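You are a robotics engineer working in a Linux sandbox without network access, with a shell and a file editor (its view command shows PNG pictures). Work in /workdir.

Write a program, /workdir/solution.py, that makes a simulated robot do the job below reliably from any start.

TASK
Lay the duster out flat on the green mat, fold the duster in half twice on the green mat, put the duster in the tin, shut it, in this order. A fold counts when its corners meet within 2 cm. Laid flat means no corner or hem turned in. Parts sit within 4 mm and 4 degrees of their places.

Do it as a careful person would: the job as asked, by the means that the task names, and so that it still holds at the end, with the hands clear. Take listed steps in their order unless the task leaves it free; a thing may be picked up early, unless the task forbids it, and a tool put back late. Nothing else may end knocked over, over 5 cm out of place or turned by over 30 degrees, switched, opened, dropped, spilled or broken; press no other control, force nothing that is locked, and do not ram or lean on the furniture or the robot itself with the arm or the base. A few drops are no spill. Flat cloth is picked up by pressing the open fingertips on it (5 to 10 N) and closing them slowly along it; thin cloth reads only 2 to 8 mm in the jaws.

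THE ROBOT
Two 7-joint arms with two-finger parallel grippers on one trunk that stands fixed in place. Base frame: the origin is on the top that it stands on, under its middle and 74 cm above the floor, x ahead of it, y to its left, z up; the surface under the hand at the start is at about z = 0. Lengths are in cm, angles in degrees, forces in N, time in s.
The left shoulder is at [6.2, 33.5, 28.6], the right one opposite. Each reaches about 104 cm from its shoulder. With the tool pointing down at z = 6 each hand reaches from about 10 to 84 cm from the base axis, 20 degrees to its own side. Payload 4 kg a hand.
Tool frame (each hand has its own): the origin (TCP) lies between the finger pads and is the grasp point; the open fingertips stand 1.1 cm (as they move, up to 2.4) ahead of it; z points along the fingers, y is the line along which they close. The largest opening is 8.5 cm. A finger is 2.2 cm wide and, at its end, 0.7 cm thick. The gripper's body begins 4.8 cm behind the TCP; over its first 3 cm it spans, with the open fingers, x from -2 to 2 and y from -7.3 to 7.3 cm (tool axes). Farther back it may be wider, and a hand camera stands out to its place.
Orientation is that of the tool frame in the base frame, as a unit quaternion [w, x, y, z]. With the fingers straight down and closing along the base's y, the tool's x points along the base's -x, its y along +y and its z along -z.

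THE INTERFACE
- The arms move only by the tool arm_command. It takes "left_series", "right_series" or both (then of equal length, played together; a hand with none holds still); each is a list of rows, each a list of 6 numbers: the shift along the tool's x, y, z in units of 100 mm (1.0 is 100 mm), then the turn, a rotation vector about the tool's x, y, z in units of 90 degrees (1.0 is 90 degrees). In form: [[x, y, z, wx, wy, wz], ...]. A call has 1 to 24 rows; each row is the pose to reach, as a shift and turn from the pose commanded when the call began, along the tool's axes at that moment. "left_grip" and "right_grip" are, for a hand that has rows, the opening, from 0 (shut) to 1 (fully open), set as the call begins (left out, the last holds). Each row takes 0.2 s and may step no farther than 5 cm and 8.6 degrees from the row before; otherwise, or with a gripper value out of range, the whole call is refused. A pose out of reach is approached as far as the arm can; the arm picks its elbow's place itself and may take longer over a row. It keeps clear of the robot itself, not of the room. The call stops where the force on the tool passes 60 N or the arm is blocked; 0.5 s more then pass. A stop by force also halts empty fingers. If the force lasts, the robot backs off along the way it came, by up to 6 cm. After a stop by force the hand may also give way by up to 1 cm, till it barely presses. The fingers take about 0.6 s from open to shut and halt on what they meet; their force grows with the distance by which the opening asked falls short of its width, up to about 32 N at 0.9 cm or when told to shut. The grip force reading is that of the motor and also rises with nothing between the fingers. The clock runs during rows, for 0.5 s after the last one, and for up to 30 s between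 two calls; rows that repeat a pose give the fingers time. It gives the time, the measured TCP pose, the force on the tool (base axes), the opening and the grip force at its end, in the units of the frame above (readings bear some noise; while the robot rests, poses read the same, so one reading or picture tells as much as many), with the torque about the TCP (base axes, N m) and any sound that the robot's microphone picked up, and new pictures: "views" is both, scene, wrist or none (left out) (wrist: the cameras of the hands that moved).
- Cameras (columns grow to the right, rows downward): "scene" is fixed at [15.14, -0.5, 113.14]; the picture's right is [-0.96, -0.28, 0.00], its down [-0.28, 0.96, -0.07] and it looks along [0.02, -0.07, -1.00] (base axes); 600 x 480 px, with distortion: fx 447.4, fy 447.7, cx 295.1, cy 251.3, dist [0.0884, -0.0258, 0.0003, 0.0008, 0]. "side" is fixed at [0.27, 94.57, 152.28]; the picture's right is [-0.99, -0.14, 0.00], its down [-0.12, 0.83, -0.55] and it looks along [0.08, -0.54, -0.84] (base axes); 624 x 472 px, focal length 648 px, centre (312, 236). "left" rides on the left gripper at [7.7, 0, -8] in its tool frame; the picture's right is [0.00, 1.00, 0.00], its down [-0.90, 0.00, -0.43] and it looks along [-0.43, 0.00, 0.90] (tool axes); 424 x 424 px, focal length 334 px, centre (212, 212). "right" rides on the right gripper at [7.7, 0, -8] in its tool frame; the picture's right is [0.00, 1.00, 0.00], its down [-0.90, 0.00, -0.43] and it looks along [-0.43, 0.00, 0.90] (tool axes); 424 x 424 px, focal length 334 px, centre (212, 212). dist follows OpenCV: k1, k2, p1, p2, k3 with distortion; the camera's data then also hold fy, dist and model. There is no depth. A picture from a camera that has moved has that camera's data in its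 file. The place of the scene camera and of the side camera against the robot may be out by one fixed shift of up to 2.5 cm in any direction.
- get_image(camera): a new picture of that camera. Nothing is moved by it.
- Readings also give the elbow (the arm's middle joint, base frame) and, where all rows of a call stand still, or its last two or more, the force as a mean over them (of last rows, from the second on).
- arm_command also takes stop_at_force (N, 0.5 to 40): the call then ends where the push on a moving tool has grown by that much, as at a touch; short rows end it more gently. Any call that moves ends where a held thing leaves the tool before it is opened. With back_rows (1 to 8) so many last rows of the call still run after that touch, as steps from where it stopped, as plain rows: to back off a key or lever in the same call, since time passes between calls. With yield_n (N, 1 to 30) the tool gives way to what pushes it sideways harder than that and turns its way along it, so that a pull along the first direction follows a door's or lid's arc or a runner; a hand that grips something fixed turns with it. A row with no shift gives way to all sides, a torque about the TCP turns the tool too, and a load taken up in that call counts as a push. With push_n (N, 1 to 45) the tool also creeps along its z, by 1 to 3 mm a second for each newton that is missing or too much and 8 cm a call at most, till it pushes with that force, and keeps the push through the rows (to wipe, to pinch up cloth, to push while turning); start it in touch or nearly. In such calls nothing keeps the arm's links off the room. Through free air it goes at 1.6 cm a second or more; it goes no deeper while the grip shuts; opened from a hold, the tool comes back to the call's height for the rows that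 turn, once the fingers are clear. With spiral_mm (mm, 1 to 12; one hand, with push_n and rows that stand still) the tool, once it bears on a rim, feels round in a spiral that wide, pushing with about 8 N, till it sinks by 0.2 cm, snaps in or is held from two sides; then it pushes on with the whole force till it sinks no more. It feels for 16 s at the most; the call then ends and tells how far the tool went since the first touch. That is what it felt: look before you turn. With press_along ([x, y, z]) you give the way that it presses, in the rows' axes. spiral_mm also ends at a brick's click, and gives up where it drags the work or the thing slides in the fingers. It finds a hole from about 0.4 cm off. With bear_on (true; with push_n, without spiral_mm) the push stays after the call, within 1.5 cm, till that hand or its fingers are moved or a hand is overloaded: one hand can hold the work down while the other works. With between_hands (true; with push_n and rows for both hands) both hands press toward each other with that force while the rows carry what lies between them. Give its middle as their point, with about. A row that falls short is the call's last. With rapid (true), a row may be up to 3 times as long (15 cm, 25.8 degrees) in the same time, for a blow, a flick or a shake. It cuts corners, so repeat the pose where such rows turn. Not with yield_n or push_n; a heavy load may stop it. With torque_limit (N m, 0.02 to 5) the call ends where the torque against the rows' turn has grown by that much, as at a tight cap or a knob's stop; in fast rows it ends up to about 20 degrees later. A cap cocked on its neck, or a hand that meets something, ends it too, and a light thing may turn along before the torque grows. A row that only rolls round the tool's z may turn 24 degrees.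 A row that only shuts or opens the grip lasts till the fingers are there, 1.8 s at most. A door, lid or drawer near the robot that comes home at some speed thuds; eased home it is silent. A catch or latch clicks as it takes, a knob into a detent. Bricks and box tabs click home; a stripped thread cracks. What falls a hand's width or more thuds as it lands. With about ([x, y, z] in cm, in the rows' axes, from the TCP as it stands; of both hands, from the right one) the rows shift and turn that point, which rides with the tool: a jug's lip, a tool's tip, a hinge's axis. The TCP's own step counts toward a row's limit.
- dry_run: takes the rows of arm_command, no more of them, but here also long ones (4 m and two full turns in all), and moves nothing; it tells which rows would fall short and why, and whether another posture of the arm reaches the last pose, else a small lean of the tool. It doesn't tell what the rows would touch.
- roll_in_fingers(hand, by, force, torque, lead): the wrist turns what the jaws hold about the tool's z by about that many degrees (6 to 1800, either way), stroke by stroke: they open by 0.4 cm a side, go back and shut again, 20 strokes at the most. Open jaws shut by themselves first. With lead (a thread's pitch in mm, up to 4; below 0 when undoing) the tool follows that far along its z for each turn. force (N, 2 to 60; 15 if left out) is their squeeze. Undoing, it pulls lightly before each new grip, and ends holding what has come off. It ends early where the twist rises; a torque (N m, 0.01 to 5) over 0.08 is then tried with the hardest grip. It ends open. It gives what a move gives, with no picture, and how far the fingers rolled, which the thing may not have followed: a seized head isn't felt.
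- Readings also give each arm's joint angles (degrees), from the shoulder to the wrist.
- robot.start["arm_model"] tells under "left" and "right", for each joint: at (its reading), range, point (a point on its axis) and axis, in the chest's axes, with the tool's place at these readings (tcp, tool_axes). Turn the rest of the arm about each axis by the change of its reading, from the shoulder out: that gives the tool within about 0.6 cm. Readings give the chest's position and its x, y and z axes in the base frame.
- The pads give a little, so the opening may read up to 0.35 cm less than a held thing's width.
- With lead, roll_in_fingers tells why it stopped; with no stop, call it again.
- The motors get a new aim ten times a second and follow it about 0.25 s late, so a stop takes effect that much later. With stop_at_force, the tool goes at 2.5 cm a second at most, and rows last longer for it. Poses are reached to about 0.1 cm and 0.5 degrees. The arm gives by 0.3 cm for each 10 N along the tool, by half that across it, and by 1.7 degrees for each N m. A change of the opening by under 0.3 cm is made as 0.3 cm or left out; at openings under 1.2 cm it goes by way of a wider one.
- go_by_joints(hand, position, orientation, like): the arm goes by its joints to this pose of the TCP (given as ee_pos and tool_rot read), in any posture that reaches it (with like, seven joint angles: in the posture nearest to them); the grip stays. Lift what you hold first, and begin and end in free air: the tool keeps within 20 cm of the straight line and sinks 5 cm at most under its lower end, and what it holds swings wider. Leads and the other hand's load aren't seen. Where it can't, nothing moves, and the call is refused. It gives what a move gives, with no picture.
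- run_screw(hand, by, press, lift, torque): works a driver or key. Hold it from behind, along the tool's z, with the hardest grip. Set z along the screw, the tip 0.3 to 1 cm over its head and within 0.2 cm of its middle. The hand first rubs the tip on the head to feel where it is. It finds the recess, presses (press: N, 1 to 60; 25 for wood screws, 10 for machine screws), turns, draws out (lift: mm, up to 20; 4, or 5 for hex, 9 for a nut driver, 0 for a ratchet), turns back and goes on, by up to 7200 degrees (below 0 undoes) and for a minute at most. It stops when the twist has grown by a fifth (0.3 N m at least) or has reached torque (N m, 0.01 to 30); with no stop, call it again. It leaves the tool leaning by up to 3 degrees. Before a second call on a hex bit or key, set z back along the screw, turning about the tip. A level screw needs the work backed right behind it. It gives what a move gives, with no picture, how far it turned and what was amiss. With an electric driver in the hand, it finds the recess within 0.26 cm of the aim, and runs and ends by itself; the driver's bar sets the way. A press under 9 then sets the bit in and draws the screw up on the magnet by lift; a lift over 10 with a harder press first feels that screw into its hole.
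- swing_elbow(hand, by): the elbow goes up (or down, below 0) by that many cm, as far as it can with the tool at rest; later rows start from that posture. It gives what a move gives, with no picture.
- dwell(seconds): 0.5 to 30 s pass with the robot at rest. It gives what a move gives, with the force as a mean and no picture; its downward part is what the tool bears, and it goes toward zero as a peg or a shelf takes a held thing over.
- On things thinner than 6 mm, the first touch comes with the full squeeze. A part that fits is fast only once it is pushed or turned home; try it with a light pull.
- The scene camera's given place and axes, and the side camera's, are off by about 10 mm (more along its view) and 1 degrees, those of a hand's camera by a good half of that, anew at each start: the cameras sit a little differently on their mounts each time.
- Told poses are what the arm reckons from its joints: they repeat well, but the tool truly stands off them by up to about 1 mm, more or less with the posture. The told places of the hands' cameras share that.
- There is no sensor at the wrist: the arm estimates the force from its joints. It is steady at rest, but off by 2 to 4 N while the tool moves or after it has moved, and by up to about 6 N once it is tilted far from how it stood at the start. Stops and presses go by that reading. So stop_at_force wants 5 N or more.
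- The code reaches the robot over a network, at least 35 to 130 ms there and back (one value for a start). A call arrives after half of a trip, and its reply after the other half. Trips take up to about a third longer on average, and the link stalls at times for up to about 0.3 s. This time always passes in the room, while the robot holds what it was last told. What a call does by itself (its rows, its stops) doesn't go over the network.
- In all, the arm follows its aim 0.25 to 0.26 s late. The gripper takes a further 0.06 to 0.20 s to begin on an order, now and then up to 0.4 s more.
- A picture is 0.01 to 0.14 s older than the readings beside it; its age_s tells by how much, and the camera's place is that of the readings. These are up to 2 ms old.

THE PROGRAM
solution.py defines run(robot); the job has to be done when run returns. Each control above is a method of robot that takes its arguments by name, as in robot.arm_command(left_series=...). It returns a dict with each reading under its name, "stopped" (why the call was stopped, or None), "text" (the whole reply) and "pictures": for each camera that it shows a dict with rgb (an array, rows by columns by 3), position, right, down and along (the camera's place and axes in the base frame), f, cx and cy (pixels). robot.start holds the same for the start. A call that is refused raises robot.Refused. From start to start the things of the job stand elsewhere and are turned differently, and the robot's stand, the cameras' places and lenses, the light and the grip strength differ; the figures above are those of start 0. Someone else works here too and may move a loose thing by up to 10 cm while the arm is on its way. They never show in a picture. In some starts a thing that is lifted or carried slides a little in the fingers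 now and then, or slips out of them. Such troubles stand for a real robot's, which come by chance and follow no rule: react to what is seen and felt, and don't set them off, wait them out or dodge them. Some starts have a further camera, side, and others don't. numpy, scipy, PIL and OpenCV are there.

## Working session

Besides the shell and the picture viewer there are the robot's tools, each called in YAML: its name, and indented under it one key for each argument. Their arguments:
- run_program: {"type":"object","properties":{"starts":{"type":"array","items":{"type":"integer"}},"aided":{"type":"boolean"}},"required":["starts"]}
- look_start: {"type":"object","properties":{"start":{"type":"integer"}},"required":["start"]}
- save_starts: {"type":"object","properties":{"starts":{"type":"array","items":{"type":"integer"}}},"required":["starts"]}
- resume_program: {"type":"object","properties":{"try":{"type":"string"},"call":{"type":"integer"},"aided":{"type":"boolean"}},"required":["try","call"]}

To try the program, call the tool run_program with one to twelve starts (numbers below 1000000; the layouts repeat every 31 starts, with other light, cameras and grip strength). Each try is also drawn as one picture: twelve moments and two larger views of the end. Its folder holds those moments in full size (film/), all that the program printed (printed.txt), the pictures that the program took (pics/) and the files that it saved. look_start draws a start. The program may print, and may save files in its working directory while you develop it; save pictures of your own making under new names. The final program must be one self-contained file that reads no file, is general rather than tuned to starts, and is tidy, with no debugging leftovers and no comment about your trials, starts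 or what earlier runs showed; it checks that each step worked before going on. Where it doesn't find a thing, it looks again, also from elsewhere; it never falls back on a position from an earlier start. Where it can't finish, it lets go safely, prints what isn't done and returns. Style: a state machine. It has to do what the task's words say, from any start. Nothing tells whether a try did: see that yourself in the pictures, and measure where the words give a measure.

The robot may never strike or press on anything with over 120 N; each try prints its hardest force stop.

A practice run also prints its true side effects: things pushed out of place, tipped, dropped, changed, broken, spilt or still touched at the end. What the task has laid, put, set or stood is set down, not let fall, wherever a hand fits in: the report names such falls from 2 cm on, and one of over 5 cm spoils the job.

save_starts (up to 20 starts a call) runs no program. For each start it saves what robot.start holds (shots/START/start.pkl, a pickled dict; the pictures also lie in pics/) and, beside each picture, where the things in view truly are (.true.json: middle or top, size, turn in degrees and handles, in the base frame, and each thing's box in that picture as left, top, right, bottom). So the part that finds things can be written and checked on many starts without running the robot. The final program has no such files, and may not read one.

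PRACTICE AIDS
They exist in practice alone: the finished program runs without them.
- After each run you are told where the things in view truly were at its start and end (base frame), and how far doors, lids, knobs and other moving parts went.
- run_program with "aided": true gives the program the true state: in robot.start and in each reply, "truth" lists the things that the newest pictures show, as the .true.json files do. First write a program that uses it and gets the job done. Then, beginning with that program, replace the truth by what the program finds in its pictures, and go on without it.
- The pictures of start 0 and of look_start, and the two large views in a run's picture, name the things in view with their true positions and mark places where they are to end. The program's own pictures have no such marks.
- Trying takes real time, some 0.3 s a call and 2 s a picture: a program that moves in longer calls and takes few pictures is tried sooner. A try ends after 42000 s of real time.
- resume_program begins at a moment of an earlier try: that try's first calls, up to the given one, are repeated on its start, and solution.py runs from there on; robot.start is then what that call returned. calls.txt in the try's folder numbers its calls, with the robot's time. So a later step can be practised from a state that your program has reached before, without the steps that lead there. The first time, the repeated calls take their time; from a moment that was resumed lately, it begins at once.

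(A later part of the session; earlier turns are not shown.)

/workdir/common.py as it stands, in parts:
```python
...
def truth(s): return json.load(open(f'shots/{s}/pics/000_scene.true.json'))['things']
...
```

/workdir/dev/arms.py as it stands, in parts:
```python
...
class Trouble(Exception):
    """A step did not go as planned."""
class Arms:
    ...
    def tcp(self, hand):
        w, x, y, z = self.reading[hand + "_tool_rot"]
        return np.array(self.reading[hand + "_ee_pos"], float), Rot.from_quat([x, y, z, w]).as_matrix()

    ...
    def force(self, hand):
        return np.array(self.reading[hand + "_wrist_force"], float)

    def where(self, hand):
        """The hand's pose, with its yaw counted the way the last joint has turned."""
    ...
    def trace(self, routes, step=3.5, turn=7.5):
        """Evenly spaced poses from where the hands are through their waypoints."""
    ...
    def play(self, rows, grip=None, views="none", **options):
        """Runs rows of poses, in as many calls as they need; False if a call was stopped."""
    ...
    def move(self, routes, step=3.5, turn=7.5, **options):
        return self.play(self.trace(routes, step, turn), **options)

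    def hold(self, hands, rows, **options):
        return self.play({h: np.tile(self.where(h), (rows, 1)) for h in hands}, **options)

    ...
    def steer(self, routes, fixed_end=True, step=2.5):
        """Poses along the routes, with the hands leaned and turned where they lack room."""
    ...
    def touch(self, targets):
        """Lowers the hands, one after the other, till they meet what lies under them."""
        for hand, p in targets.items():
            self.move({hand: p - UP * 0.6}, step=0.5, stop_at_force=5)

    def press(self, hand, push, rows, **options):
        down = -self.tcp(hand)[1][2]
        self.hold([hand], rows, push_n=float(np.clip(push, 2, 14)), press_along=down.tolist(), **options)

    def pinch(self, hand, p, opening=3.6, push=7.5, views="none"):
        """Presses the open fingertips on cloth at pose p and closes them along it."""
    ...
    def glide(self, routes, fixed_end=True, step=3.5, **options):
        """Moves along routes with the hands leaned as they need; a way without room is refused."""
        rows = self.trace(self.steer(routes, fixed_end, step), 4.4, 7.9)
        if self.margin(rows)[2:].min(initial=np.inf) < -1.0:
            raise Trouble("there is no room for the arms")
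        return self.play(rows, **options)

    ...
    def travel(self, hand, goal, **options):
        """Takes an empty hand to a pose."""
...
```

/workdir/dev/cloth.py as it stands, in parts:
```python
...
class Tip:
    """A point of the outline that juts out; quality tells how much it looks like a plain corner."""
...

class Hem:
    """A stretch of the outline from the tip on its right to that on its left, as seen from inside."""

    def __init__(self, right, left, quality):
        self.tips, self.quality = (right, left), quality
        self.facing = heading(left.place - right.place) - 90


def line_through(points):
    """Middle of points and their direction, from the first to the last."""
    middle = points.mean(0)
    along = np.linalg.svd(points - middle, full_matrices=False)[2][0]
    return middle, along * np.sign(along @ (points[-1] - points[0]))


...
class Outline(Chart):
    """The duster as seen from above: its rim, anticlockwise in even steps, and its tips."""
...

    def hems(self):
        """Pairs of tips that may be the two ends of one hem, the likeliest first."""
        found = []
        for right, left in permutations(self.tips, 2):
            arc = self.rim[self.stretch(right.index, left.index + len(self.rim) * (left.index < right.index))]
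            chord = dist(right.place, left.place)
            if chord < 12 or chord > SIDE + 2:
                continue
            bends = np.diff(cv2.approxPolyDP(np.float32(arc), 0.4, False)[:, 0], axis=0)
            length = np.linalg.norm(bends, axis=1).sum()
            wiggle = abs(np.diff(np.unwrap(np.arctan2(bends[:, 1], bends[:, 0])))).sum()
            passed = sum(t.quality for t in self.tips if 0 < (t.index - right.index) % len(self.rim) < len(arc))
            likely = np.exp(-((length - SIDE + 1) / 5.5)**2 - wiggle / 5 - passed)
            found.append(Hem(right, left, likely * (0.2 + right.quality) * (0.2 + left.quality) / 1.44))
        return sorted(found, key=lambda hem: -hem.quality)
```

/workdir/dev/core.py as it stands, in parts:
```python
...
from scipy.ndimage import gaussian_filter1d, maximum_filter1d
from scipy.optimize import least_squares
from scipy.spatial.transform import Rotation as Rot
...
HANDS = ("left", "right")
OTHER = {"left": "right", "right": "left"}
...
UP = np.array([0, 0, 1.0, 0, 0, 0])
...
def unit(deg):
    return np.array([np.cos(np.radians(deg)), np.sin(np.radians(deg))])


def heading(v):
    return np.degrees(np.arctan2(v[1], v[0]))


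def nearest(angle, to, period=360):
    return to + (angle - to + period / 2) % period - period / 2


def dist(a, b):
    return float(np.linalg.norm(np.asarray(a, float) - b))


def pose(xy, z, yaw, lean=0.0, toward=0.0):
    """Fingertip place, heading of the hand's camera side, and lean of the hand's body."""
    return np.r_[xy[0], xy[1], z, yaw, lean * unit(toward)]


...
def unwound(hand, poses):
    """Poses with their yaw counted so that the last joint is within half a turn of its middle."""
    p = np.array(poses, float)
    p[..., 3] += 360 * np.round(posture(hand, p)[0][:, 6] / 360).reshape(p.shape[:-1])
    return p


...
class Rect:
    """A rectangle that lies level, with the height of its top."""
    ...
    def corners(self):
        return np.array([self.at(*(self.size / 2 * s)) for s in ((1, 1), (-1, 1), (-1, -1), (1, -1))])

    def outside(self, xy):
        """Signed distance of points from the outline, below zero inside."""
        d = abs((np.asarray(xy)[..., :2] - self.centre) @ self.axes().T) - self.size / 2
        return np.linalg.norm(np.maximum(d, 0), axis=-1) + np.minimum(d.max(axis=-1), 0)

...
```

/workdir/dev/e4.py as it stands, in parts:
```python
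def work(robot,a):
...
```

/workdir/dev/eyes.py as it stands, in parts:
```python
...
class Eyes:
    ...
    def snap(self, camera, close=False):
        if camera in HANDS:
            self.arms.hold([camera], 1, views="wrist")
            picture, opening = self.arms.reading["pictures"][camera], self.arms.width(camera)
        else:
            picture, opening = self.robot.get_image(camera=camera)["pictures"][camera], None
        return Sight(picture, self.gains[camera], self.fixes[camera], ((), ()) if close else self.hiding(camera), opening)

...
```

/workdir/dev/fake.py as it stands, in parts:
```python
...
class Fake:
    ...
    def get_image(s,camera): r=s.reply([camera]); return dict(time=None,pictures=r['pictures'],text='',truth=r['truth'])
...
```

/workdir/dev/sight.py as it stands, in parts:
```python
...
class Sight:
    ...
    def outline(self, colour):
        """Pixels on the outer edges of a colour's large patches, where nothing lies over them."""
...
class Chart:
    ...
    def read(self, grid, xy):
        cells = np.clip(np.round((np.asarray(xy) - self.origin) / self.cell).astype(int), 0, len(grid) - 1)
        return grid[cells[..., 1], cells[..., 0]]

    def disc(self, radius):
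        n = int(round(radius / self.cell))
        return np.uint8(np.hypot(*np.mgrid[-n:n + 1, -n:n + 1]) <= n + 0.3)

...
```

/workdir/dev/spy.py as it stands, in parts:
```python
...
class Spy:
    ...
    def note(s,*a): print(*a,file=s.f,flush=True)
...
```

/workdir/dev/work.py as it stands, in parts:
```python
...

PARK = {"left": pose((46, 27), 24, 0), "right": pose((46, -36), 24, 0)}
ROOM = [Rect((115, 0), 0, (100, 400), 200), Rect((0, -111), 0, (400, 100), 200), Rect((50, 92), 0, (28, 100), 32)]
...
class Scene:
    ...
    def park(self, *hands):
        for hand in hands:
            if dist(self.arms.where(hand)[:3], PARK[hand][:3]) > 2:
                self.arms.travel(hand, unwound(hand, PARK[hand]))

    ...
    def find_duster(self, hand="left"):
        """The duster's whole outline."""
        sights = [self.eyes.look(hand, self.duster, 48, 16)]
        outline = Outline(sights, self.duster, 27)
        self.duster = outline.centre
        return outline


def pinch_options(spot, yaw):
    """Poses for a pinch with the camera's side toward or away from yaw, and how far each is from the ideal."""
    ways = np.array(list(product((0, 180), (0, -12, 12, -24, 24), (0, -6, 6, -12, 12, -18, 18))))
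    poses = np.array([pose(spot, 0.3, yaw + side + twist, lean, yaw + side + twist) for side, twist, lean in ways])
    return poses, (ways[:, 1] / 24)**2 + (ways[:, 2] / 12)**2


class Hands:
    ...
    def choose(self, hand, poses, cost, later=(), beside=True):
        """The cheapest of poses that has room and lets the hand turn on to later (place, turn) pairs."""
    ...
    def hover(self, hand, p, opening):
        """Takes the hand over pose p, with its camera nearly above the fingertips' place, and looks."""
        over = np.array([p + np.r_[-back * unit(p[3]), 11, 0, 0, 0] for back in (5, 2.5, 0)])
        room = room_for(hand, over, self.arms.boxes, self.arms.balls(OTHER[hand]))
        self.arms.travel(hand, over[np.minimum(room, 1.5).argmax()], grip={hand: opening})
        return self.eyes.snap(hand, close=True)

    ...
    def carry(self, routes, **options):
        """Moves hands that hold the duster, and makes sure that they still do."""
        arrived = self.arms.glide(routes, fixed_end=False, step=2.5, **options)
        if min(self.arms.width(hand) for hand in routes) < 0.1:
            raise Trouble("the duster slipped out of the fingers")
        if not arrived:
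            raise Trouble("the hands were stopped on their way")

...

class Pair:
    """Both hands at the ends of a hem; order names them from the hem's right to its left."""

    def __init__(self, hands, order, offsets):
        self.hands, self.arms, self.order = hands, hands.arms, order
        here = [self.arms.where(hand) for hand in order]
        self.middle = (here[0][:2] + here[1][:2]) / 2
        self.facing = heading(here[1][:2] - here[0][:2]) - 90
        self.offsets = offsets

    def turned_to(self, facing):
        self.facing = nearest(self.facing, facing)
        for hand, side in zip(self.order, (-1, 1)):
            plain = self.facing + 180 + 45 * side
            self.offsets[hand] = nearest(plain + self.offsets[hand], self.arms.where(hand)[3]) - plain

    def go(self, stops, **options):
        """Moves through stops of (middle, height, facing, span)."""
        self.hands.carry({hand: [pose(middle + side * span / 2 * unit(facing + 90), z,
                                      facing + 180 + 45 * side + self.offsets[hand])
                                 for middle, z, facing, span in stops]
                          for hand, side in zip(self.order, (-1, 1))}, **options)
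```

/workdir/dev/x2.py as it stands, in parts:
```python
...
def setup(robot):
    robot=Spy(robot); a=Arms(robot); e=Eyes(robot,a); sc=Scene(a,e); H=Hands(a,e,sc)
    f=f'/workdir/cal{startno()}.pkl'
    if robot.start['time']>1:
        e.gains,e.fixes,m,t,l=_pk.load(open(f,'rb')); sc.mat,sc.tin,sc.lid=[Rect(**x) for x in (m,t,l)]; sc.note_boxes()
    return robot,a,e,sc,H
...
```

View /workdir/m.png

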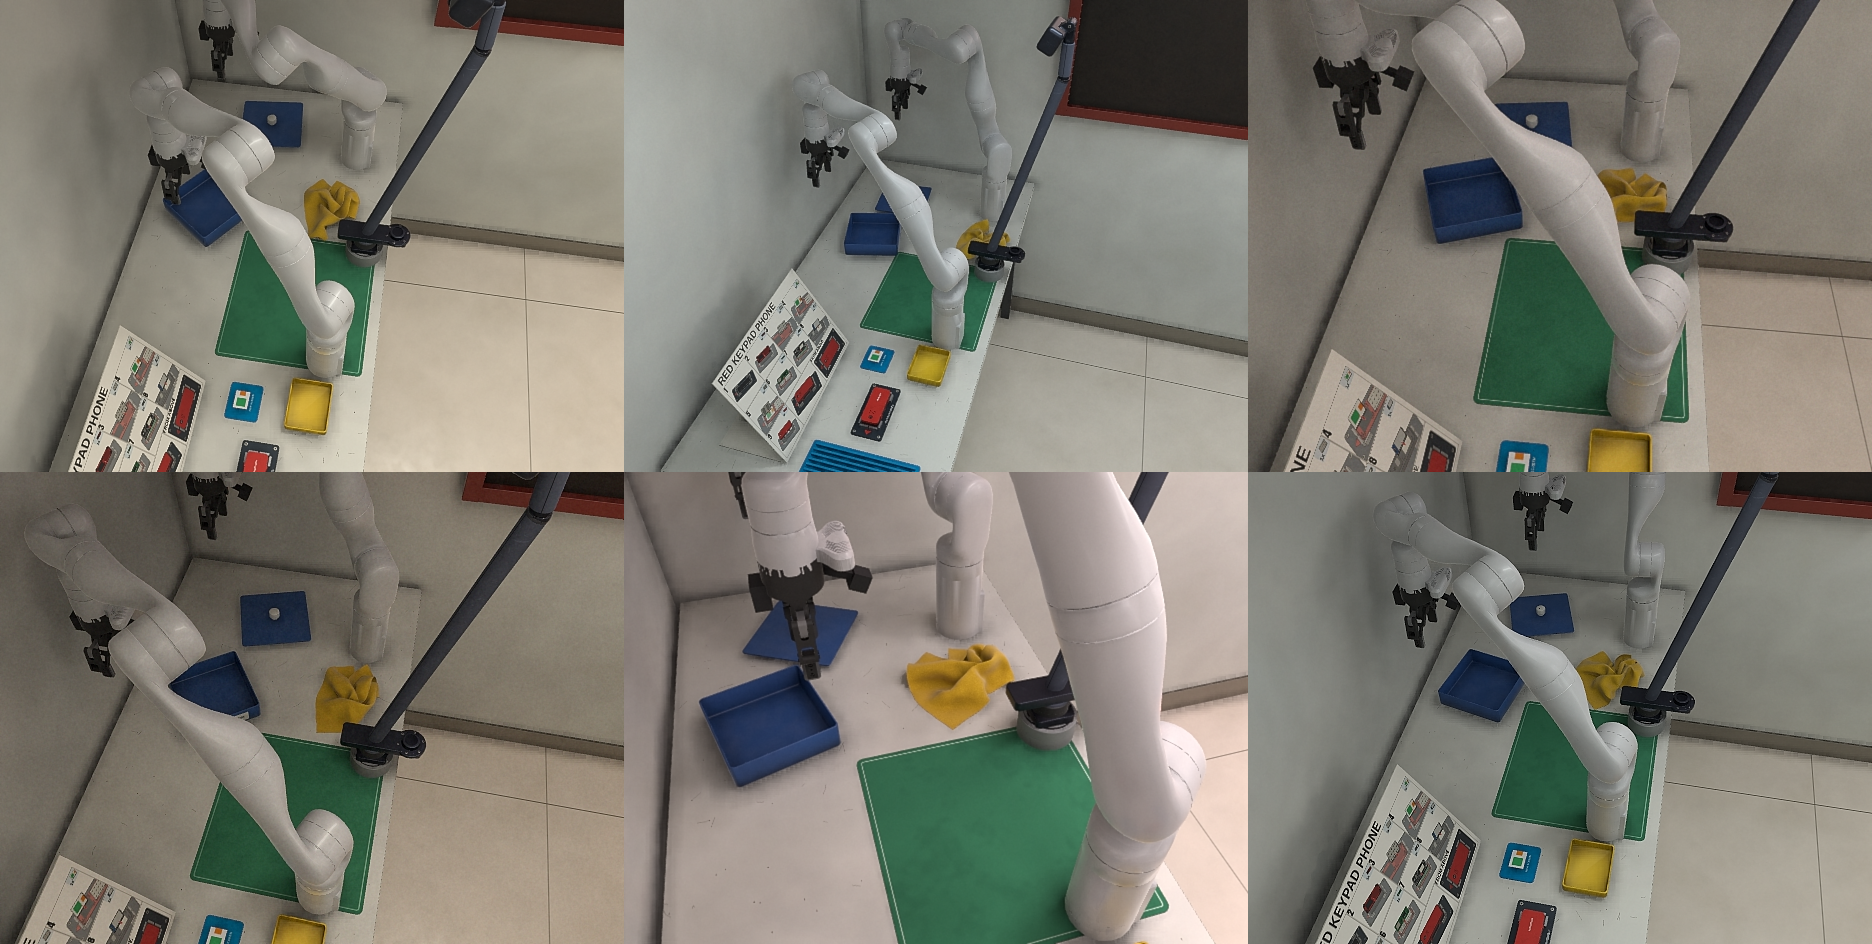

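```bash
cd /workdir; cp -r dev dev_016
python3 - <<'E'
s=open('dev/work.py').read()
s=s.replace('PARK = {"left": pose((46, 27), 24, 0), "right"','PARK = {"left": pose((20, 62), 26, 60), "right"')
s=s[:s.index('\n\nclass Pair:')]
s=s.replace('''def pinch_options(spot, yaw):
    """Poses for a pinch with the camera's side toward or away from yaw, and how far each is from the ideal."""
    ways = np.array(list(product((0, 180), (0, -12, 12, -24, 24), (0, -6, 6, -12, 12, -18, 18))))
''','''def pinch_options(spot, yaw, twists=(0, -12, 12, -24, 24), most_lean=18):
    """Poses with both fingertips level and the camera's side toward or away from yaw, and their costs."""
    ways = np.array(list(product((0, 180), twists, range(-most_lean, most_lean + 1, 6))))
''')
open('dev/work.py','w').write(s)
s=open('dev/cloth.py').read()
s=s[:s.index('\n    def hems(self)')]
s=s[:s.index('class Hem:')]+s[s.index('def line_through'):]
s+='''
    def fit(self, size):
        """The rectangle of a size whose sides follow most of the outline without cutting through it."""
        rim, half = self.rim[self.open][::3], np.asarray(size) / 2
        tries = []
        for yaw in range(0, 180, 2):
            axes = np.array([unit(yaw), unit(yaw + 90)])
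            along = self.rim @ axes.T
            tries += [Rect(np.array(c) @ axes, yaw, size) for c in product(*zip(along.min(0) + half, along.max(0) - half))]
        gaps = np.array([rect.outside(rim) for rect in tries])
        best = tries[(np.exp(-(gaps / 0.5)**2) - 2 * (gaps > 0.8)).sum(1).argmax()]
        v = least_squares(lambda v: Rect(v[:2], v[2], size).outside(rim), np.r_[best.centre, best.yaw],
                          loss="cauchy", f_scale=0.3, max_nfev=20).x
        return Rect(v[:2], v[2], size)

    def tip_near(self, place, within):
        """The most corner-like tip near a place, if there is one."""
        return max((t for t in self.tips if dist(t.place, place) < within), key=lambda t: t.quality, default=None)

    def differs(self, earlier):
        """Whether this outline, as far as it is seen, is not where an earlier one was."""
        rims = [self.rim[self.open][::5], earlier.rim[earlier.open][::5]]
        rims[1] = rims[1][self.read(cv2.erode(np.uint8(self.seen), self.disc(1.0)), rims[1]) > 0]
        rims[0] = rims[0][earlier.read(cv2.erode(np.uint8(earlier.seen), self.disc(1.0)), rims[0]) > 0]
        if not len(self.rim):
            return True
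        gaps = np.hstack([np.linalg.norm(a[:, None] - b[::3], axis=-1).min(1) for a, b in zip(rims, (earlier.rim, self.rim))])
        return len(gaps) > 0 and np.mean(gaps > 0.9) > 0.35
'''
open('dev/cloth.py','w').write(s)
E
cat > dev/flat.py <<'E'


# ---------------------------------------------------------------- laying flat

POSTS = (((6, 33), 4.7), ((0, 0), 5.4), ((6, -33), 4.7))


def spare(sheet, mat):
    """How far (cm) a sheet lies inside the mat and off the robot's feet."""
    feet = [sheet.outside(np.array(centre)) - radius for centre, radius in POSTS]
    return min(0.5 - mat.outside(sheet.corners()).max(), *feet)


def resting_place(sheet, mat):
    """The place on the mat that has room for a sheet and takes the least turning."""
    def cost(v):
        return -min(spare(Rect(v[:2], v[2], sheet.size), mat), 1.5) + ((v[2] - sheet.yaw) / 40)**2 + dist(v[:2], sheet.centre) / 200
    fits = [minimize(cost, np.r_[mat.centre, sheet.yaw + turn], method="Nelder-Mead",
                     options={"initial_simplex": np.r_[mat.centre, sheet.yaw + turn] + np.eye(4, 3) * 3, "xatol": 0.05})
            for turn in (-30, 0, 30)]
    v = min(fits, key=lambda fit: fit.fun).x
    return Rect(v[:2], v[2], sheet.size)


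class Spreader:
    """Opens and places the duster by pressing the fingertips on it and sliding them."""

    def __init__(self, hands):
        self.hands, self.arms, self.scene = hands, hands.arms, hands.scene

    def slide(self, outline, spot, inward, stops, opening=2.0):
        """Slides the cloth at spot through stops of (place, turn); the fingertips stand across inward."""
        arms = self.arms
        options = {}
        for hand in HANDS:
            poses, cost = pinch_options(spot, inward, most_lean=30)
            options[hand] = self.hands.choose(hand, poses, cost + 2 * (hand == "left"), stops[-1:], beside=False)
        hand = min(options, key=lambda h: options[h][1])
        p = options[hand][0]
        self.scene.park(OTHER[hand])
        if Outline([self.hands.hover(hand, p, opening)], spot, 9).differs(outline):
            raise Trouble("the duster has been moved")
        arms.move({hand: [p + 4 * UP, p + UP]}, step=2.5)
        push = 5 + np.clip(arms.force(hand)[2], -1, 4)
        arms.touch({hand: p})
        arms.press(hand, push, 2)
        start = arms.where(hand)
        route = [np.r_[place, start[2], start[3] + turn, Rot.from_euler("z", turn, degrees=True).apply(np.r_[start[4:], 0])[:2]]
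                 for place, turn in stops]
        rows = arms.trace(arms.steer({hand: route}, fixed_end=False), 1.8, 6)
        arms.play(rows, push_n=float(push), press_along=(-arms.tcp(hand)[1][2]).tolist())
        arms.glide({hand: arms.where(hand) + 10 * UP}, fixed_end=False)

    def tug(self, outline, sheet, goal):
        """Pulls the corner that lies farthest inside its place out to it."""
        tips = [outline.tip_near(c, 4) for c in sheet.corners()]
        places = np.array([c if t is None else t.place for t, c in zip(tips, sheet.corners())])
        outward = np.array([unit(goal.yaw + 45 + 90 * k) for k in range(4)])
        wanted = goal.corners() - places
        k = ((wanted * outward).sum(1) + 0.5 * np.linalg.norm(wanted, axis=1)).argmax()
        inward = sheet.yaw + 225 + 90 * k
        self.slide(outline, places[k] + 3.2 * unit(inward), inward, [(goal.corners()[k] - 3.2 * outward[k], goal.yaw - sheet.yaw)])
E
cat > dev/fold.py <<'E'


# ---------------------------------------------------------------- folding

class Folder:
    """Folds the duster by lifting it along a middle line and laying the hanging halves down together."""

    def __init__(self, hands):
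        self.hands, self.arms, self.scene = hands, hands.arms, hands.scene

    def take_line(self, outline, ends, turn):
        """Pinches the cloth at the ends of a line, given by hand."""
        arms, along = self.arms, heading(ends["left"] - ends["right"])
        poses = {}
        span = dist(*ends.values())
        for hand, out in (("right", along + 180), ("left", along)):
            lean = np.clip((20 - span) * 1.2, 0, 20)
            p = unwound(hand, pose(ends[hand], 0.4, out, lean, out))
            poses[hand] = p
        self.poses = poses
        for hand in ("right", "left"):
            p = poses[hand]
            arms.travel(hand, p + 7 * UP + np.r_[3 * unit(p[3]), 0, 0, 0, 0], grip={hand: 3.6})
            self.hands.eyes.snap(hand, close=True)
        for hand in ("right", "left"):
            arms.move({hand: poses[hand] + 3 * UP})
            if not arms.pinch(hand, poses[hand], opening=self.opening, push=self.push, views="wrist"):
                raise Trouble("the duster does not come into the fingers")
        here = {hand: arms.where(hand) for hand in HANDS}
        self.span = dist(here["left"][:2], here["right"][:2])
        self.middle = (here["left"][:2] + here["right"][:2]) / 2
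        self.along = nearest(heading(here["left"][:2] - here["right"][:2]), along)
        self.yaws = {hand: here[hand][3] - self.along for hand in HANDS}
        self.apart = lean

    def go(self, stops, **options):
        """Moves the held line through stops of (middle, height, heading of the line, lean to its right)."""
        routes = {}
        for hand, side in (("right", -1), ("left", 1)):
            routes[hand] = [np.r_[middle + side * self.span / 2 * unit(along), z, along + self.yaws[hand],
                                  side * self.apart * unit(along) + lean * unit(along - 90)]
                            for middle, z, along, lean in stops]
        self.hands.carry(routes, **options)
E
sed -i 's/^from scipy.optimize import least_squares/from scipy.optimize import least_squares, minimize/' dev/core.py
cat > mk.sh <<'E'
cat dev/core.py dev/sight.py dev/cloth.py dev/arms.py dev/eyes.py dev/work.py dev/flat.py dev/fold.py dev/spy.py dev/x1.py dev/x2.py dev/$1.py > solution.py; python3 -m py_compile solution.py
E
cat > dev/e9.py <<'E'
def see(robot,sc,hand='right'):
    sc.park(OTHER[hand]); sc.duster=np.array(robot.truth['duster']['centre'][:2]) if sc.duster is None else sc.duster
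    return sc.find_duster(hand)
def run(robot):
    robot,a,e,sc,H=setup(robot); S=Spreader(H); F=Folder(H)
    try:
        if sc.mat is None: sc.mat=Rect((15,17),0,(36.6,37.6),.2)
        for i in range(4):
            o=see(robot,sc); sq=o.fit((28,28)); goal=resting_place(sq,sc.mat)
            robot.note('MARK tug',sq.centre,sq.yaw,goal.centre,goal.yaw,spare(sq,sc.mat),o.area/784,[(t.place.round(1).tolist(),round(t.quality,2)) for t in o.tips])
            if i==3: break
            S.tug(o,sq,goal)
        c=np.array([(o.tip_near(c,3) or Tip(c,0,0)).place for c in sq.corners()]); mids=(c+np.roll(c,1,0))/2
        near,far=mids[mids[:,0].argmin()],mids[mids[:,0].argmax()]; d=unit(heading(far-near))
        F.opening,F.push=3.6,7.5
        F.take_line(o,dict(right=near+2*d,left=far-2*d),76)
        robot.note('MARK lift')
        F.go([(F.middle,15,F.along,0)],views='both'); robot.get_image(camera='side') if 'side' in robot.start['pictures'] else 0
        F.go([(np.array([22,13]),15,50,5),(np.array([14,13]),15,90,15)],views='both')
        robot.note('MARK lay')
        F.go([(np.array([32+s,13]),z,90,l) for s,z,l in ((-14,11.5,15),(-7,5.5,20),(0,1.0,25))],views='both')
        a.hold(HANDS,4,grip=dict(left=2.5,right=2.5),views='both')
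        a.glide({h:a.where(h)+[4,0,9,0,0,0] for h in HANDS},fixed_end=False,views='both')
        sc.duster=np.array([25,13]); o=see(robot,sc); robot.note('MARK folded',o.area/784)
    except Trouble as t:
        robot.note('TROUBLE',t); print(t); robot.get_image(camera='scene')
E
sh mk.sh e9; V=1 python3 dev/fake.py 35 21 15.5 25 28 28; python3 lg.py fake_start35 0 100
```

```text
5 7 1.0 [('r', [5, 21, 11, -44, 4, -4], 1.0, 41)]
6 0 1.0 [('r', [5, 21, 11, -44, 4, -4], 1.0, 41)]
7 0 1.0 [('r', [5, 21, 9, -44, 4, -4], 1.0, 40)]
14 7 1.0 [('r', [5, 21, 11, -44, 4, -4], 1.0, 41)]
15 0 1.0 [('r', [5, 21, 11, -44, 4, -4], 1.0, 41)]
16 0 1.0 [('r', [5, 21, 9, -44, 4, -4], 1.0, 40)]
23 7 0.9 [('r', [5, 21, 11, -32, 10, -6], 0.9, 41)]
24 0 0.9 [('r', [5, 21, 11, -32, 10, -6], 0.9, 41)]
25 0 0.9 [('r', [5, 21, 9, -32, 10, -6], 0.9, 38)]
25 1 0.9 [('r', [5, 21, 7, -32, 10, -6], 0.9, 35)]
sim 99 cpu 15

   T [[27.8 34.1 0.3] [2.4 22.3 0.3] [14.2 -3.1 0.3] [39.6 8.7 0.3]] top 1 open 0.5 M1.6
1 t4.2   |l [34.99 33.85 28.77] F [0.0 0.0 0.0] w 8.52 0.2
2 t8.4   |l [20.0 62.0 28.3] F [0.0 0.0 0.0] w 8.52 0.2 M4.4
3 t13.8 right_grip: 1.0  |r [16.06 16.82 37.85] F [0.0 0.0 0.0] w 8.5 0.1
4 t14.6   |r [16.06 16.82 37.85] F [0.0 0.0 0.0] w 8.5 0.1
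   T [[27.8 34.1 0.3] [2.4 22.3 0.3] [14.2 -3.1 0.3] [39.6 8.7 0.3]] top 1 open 0.5 # MARK tug [20.95016488 15.44971622] 25.105169821064646 [15.51001112 15.99013786] 19.073938945476286 -5.767527990283096 1.0145535714285716 [([14.1, -3.3], np.float64(1.0)), ([39.6, 8.7], np.float64(0.99)), ([27.7, 34.0], np.float64(0.9)), ([2.2, 22.2], np.float64(1.0))] M1.0
5 t16.8 right_grip: 0.23  |r [5.43 20.98 13.59] F [0.0 0.0 0.0] w 2.0 0.1 M1.0
6 t17.6   |r [5.43 20.98 13.59] F [0.0 0.0 0.0] w 2.0 0.1
   T [[27.8 34.1 0.3] [2.4 22.3 0.3] [14.2 -3.1 0.3] [39.6 8.7 0.3]] top 1 open 0.5 M1.0
7 t19.2   |r [5.43 20.98 3.59] F [0.0 0.0 0.0] w 2.0 0.1
8 t20.6 stop_at_force: 5  |r [5.43 20.98 2.59] F [0.0 0.0 0.0] w 2.0 0.1
9 t21.6 push_n: 5.0  |r [5.43 20.98 2.59] F [0.0 0.0 0.0] w 2.0 0.1
10 t23.2 push_n: 5.0  |r [1.04 22.44 2.41] F [0.0 0.0 0.0] w 2.0 0.1
11 t24.6   |r [1.04 22.44 12.41] F [0.0 0.0 0.0] w 2.0 0.1 M2.4
12 t27.4 right_grip: 1.0  |r [16.01 16.77 37.85] F [0.0 0.0 0.0] w 8.5 0.1
13 t28.2   |r [16.01 16.77 37.85] F [0.0 0.0 0.0] w 8.5 0.1
   T [[27.8 34.1 0.3] [2.4 22.3 0.3] [14.2 -3.1 0.3] [39.6 8.7 0.3]] top 1 open 0.5 # MARK tug [20.94593967 15.45223521] 25.113628708540595 [15.51214525 15.99039445] 19.064174906522005 -5.7642972617708885 1.0141326530612247 [([14.2, -3.1], np.float64(0.95)), ([39.6, 8.6], np.float64(0.99)), ([27.8, 34.2], np.float64(0.97)), ([2.3, 22.2], np.float64(0.99))] M1.0
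14 t30.4 right_grip: 0.23  |r [5.45 20.99 13.59] F [0.0 0.0 0.0] w 2.0 0.1 M1.0
15 t31.2   |r [5.45 20.99 13.59] F [0.0 0.0 0.0] w 2.0 0.1
   T [[27.8 34.1 0.3] [2.4 22.3 0.3] [14.2 -3.1 0.3] [39.6 8.7 0.3]] top 1 open 0.5 M1.0
16 t32.8   |r [5.45 20.99 3.59] F [0.0 0.0 0.0] w 2.0 0.1
17 t34.2 stop_at_force: 5  |r [5.45 20.99 2.59] F [0.0 0.0 0.0] w 2.0 0.1
18 t35.2 push_n: 5.0  |r [5.45 20.99 2.59] F [0.0 0.0 0.0] w 2.0 0.1
19 t36.8 push_n: 5.0  |r [1.05 22.45 2.41] F [0.0 0.0 0.0] w 2.0 0.1
20 t38.2   |r [1.05 22.45 12.41] F [0.0 0.0 0.0] w 2.0 0.1 M2.4
21 t41.0 right_grip: 1.0  |r [16.01 16.78 37.85] F [0.0 0.0 0.0] w 8.5 0.1
22 t41.8   |r [16.01 16.78 37.85] F [0.0 0.0 0.0] w 8.5 0.1
   T [[27.8 34.1 0.3] [2.4 22.3 0.3] [14.2 -3.1 0.3] [39.6 8.7 0.3]] top 1 open 0.5 # MARK tug [20.94562352 15.4488178 ] 25.108177705470844 [15.5102043  15.98995505] 19.072103530923492 -5.7633403016564095 1.0139413265306125 [([14.2, -3.2], np.float64(0.99)), ([39.6, 8.6], np.float64(1.0)), ([27.8, 34.2], np.float64(0.93)), ([2.3, 22.1], np.float64(0.95))] M0.9
23 t44.0 right_grip: 0.23  |r [5.73 20.79 13.55] F [0.0 0.0 0.0] w 2.0 0.1 M0.9
24 t44.8   |r [5.73 20.79 13.55] F [0.0 0.0 0.0] w 2.0 0.1
   T [[27.8 34.1 0.3] [2.4 22.3 0.3] [14.2 -3.1 0.3] [39.6 8.7 0.3]] top 1 open 0.5 M0.9
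25 t46.4   |r [5.73 20.79 3.55] F [0.0 0.0 0.0] w 2.0 0.1
26 t47.8 stop_at_force: 5  |r [5.73 20.79 2.55] F [0.0 0.0 0.0] w 2.0 0.1
27 t48.8 push_n: 5.0  |r [5.73 20.79 2.55] F [0.0 0.0 0.0] w 2.0 0.1 M2.3
28 t50.8 push_n: 5.0  |r [0.96 22.64 2.49] F [0.0 0.0 0.0] w 2.0 0.1
29 t52.2   |r [0.95 22.34 12.38] F [0.0 0.0 0.0] w 2.0 0.1 M3.0
30 t55.0 right_grip: 1.0  |r [16.01 16.78 37.85] F [0.0 0.0 0.0] w 8.5 0.1
31 t55.8   |r [16.01 16.78 37.85] F [0.0 0.0 0.0] w 8.5 0.1
   T [[27.8 34.1 0.3] [2.4 22.3 0.3] [14.2 -3.1 0.3] [39.6 8.7 0.3]] top 1 open 0.5 # MARK tug [20.94561298 15.44967438] 25.108849332345777 [15.5110539  15.98981676] 19.06707003993125 -5.763408732038041 1.0139413265306125 [([14.2, -3.2], np.float64(0.99)), ([39.6, 8.6], np.float64(1.0)), ([27.8, 34.2], np.float64(0.91)), ([2.3, 22.1], np.float64(0.95))] M1.0
32 t59.6 right_grip: 0.42  |r [11.39 12.65 24.79] F [0.0 0.0 0.0] w 3.6 0.1
33 t63.2 right_grip: 0.42  |r [7.35 9.04 9.7] F [0.0 0.0 0.0] w 3.6 0.1
34 t64.0   |r [7.35 9.04 9.7] F [0.0 0.0 0.0] w 3.6 0.1
   T [[27.8 34.1 0.3] [2.4 22.3 0.3] [14.2 -3.1 0.3] [39.6 8.7 0.3]] top 1 open 0.5 M2.0
35 t67.8 left_grip: 0.42  |l [34.63 21.85 9.7] F [0.0 0.0 0.0] w 3.6 0.2
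36 t68.6   |l [34.63 21.85 9.7] F [0.0 0.0 0.0] w 3.6 0.2
   T [[27.8 34.1 0.3] [2.4 22.3 0.3] [14.2 -3.1 0.3] [39.6 8.7 0.3]] top 1 open 0.5
37 t69.6   |r [10.07 10.31 5.7] F [0.0 0.0 0.0] w 3.6 0.1
38 t70.6 right_grip: 0.42  |r [10.07 10.31 3.7] F [0.0 0.0 0.0] w 3.6 0.1
   T [[27.8 34.1 0.3] [2.4 22.3 0.3] [14.2 -3.1 0.3] [39.6 8.7 0.3]] top 1 open 0.5
39 t72.0 stop_at_force: 5  |r [10.07 10.31 2.6] F [0.0 0.0 0.0] w 3.6 0.1
40 t73.2 push_n: 7.5  |r [10.07 10.31 2.6] F [0.0 0.0 0.0] w 3.6 0.1
41 t75.0 right_grip: 0.0, push_n: 7.5  |r [10.07 10.31 2.6] F [0.0 0.0 0.0] w 0.22 0.1
   T [[27.8 34.1 0.3] [2.4 22.3 0.3] [14.2 -3.1 0.3] [39.6 8.7 0.3]] top 1 open 0.5
42 t76.0   |l [31.92 20.57 5.7] F [0.0 0.0 0.0] w 3.6 0.2
43 t77.0 left_grip: 0.42  |l [31.92 20.57 3.7] F [0.0 0.0 0.0] w 3.6 0.2
   T [[27.8 34.1 0.3] [2.4 22.3 0.3] [14.2 -3.1 0.3] [39.6 8.7 0.3]] top 1 open 0.5
44 t78.4 stop_at_force: 5  |l [31.92 20.57 2.6] F [0.0 0.0 0.0] w 3.6 0.2
45 t79.6 push_n: 7.5  |l [31.92 20.57 2.6] F [0.0 0.0 0.0] w 3.6 0.2
46 t81.4 left_grip: 0.0, push_n: 7.5  |l [31.92 20.57 2.6] F [0.0 0.0 0.0] w 0.22 0.2
   T [[27.8 34.1 0.3] [2.4 22.3 0.3] [14.2 -3.1 0.3] [39.6 8.7 0.3]] top 1 open 0.5 # MARK lift
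47 t83.2   |l [31.92 20.57 17.3] F [0.0 0.0 0.0] w 0.22 0.2 |r [10.07 10.31 17.3] F [0.0 0.0 0.0] w 0.22 0.1
   T [[27.8 34.1 0.3] [2.4 22.3 0.3] [14.2 -3.1 0.3] [39.6 8.7 0.3]] top 1 open 0.5 M2.2
48 t86.0   |l [14.59 24.75 17.2] F [0.0 0.0 0.0] w 0.22 0.2 |r [13.64 0.93 17.27] F [0.0 0.0 0.0] w 0.22 0.1
   T [[27.8 34.1 0.3] [2.4 22.3 0.3] [14.2 -3.1 0.3] [39.6 8.7 0.3]] top 1 open 0.5 # MARK lay M2.5
49 t89.2   |l [32.97 25.07 3.08] F [0.0 0.0 0.0] w 0.22 0.2 |r [32.04 1.56 3.21] F [0.0 0.0 0.0] w 0.22 0.1
   T [[18.5 27.0 0.3] [18.5 -1.0 0.3] [32.5 -1.0 0.3] [32.5 27.0 0.3]] top 1 open 0.5
50 t90.6 left_grip: 0.29, right_grip: 0.29  |l [32.97 25.07 3.08] F [0.0 0.0 0.0] w 2.5 0.2 |r [32.04 1.56 3.21] F [0.0 0.0 0.0] w 2.5 0.1
   T [[18.5 27.0 0.3] [18.5 -1.0 0.3] [32.5 -1.0 0.3] [32.5 27.0 0.3]] top 1 open 0.5
51 t91.8   |l [36.97 25.07 12.08] F [0.0 0.0 0.0] w 2.5 0.2 |r [35.72 1.56 12.19] F [0.0 0.0 0.0] w 2.5 0.1
   T [[18.5 27.0 0.3] [18.5 -1.0 0.3] [32.5 -1.0 0.3] [32.5 27.0 0.3]] top 1 open 0.5 M1.6
52 t95.8   |l [20.0 62.0 28.3] F [0.0 0.0 0.0] w 2.5 0.2 M3.5
53 t98.6 right_grip: 1.0  |r [29.94 11.68 37.85] F [0.0 0.0 0.0] w 8.5 0.1
54 t99.4   |r [29.94 11.68 37.85] F [0.0 0.0 0.0] w 8.5 0.1
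   T [[18.5 27.0 0.3] [18.5 -1.0 0.3] [32.5 -1.0 0.3] [32.5 27.0 0.3]] top 1 open 0.5 # MARK folded 0.5069260204081634 # 
```

resume_program:
  try: "016_start35"
  call: 68
  aided: true

```text
start 35: the program ran to its end; ended at 287 s after 53 calls; force stops 0; side effects: none; picture: runs/017_start35/film.png
truly, at the start (base frame, cm): duster middle [9.5, -15.5, 1.7], its own corners [[5.4, -13.0, 0.1], [11.1, -24.6, 0.6], [14.1, -25.8, 0.5], [13.3, -2.4, 0.1]], 39% lying open; green mat top [15.0, 17.0, 0.2], turned -90.0 degrees; tin top [41.3, -15.0, 0.4], turned -140.0 degrees; tin middle [41.3, -15.0, 2.5], turned -140.0 degrees; tin lid middle [27.8, -41.8, 1.8], turned -78.0 degrees
truly, at the end (base frame, cm): duster middle [26.5, 12.4, 0.5], its own corners [[20.6, -0.8, 1.8], [21.1, -1.2, 0.3], [19.5, 25.9, 0.3], [19.5, 26.1, 0.5]], 51% lying open; green mat top [15.0, 17.0, 0.2], turned -90.0 degrees; tin top [50.3, -25.9, 0.4], turned -140.0 degrees; tin middle [50.3, -25.9, 2.5], turned -140.0 degrees; tin lid middle [27.8, -41.8, 1.8], turned -78.0 degrees; red battery cover middle [17.5, 64.0, 2.4], turned -90.0 degrees; keypad phone leaflet middle [43.4, 64.0, 13.3], turned -90.0 degrees; new screen middle [24.0, 46.5, 1.3], turned -90.0 degrees; screen rest middle [23.5, 46.5, 0.6], turned -90.0 degrees; yellow scrap tray middle [8.0, 45.5, 1.3], turned -90.0 degrees
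```

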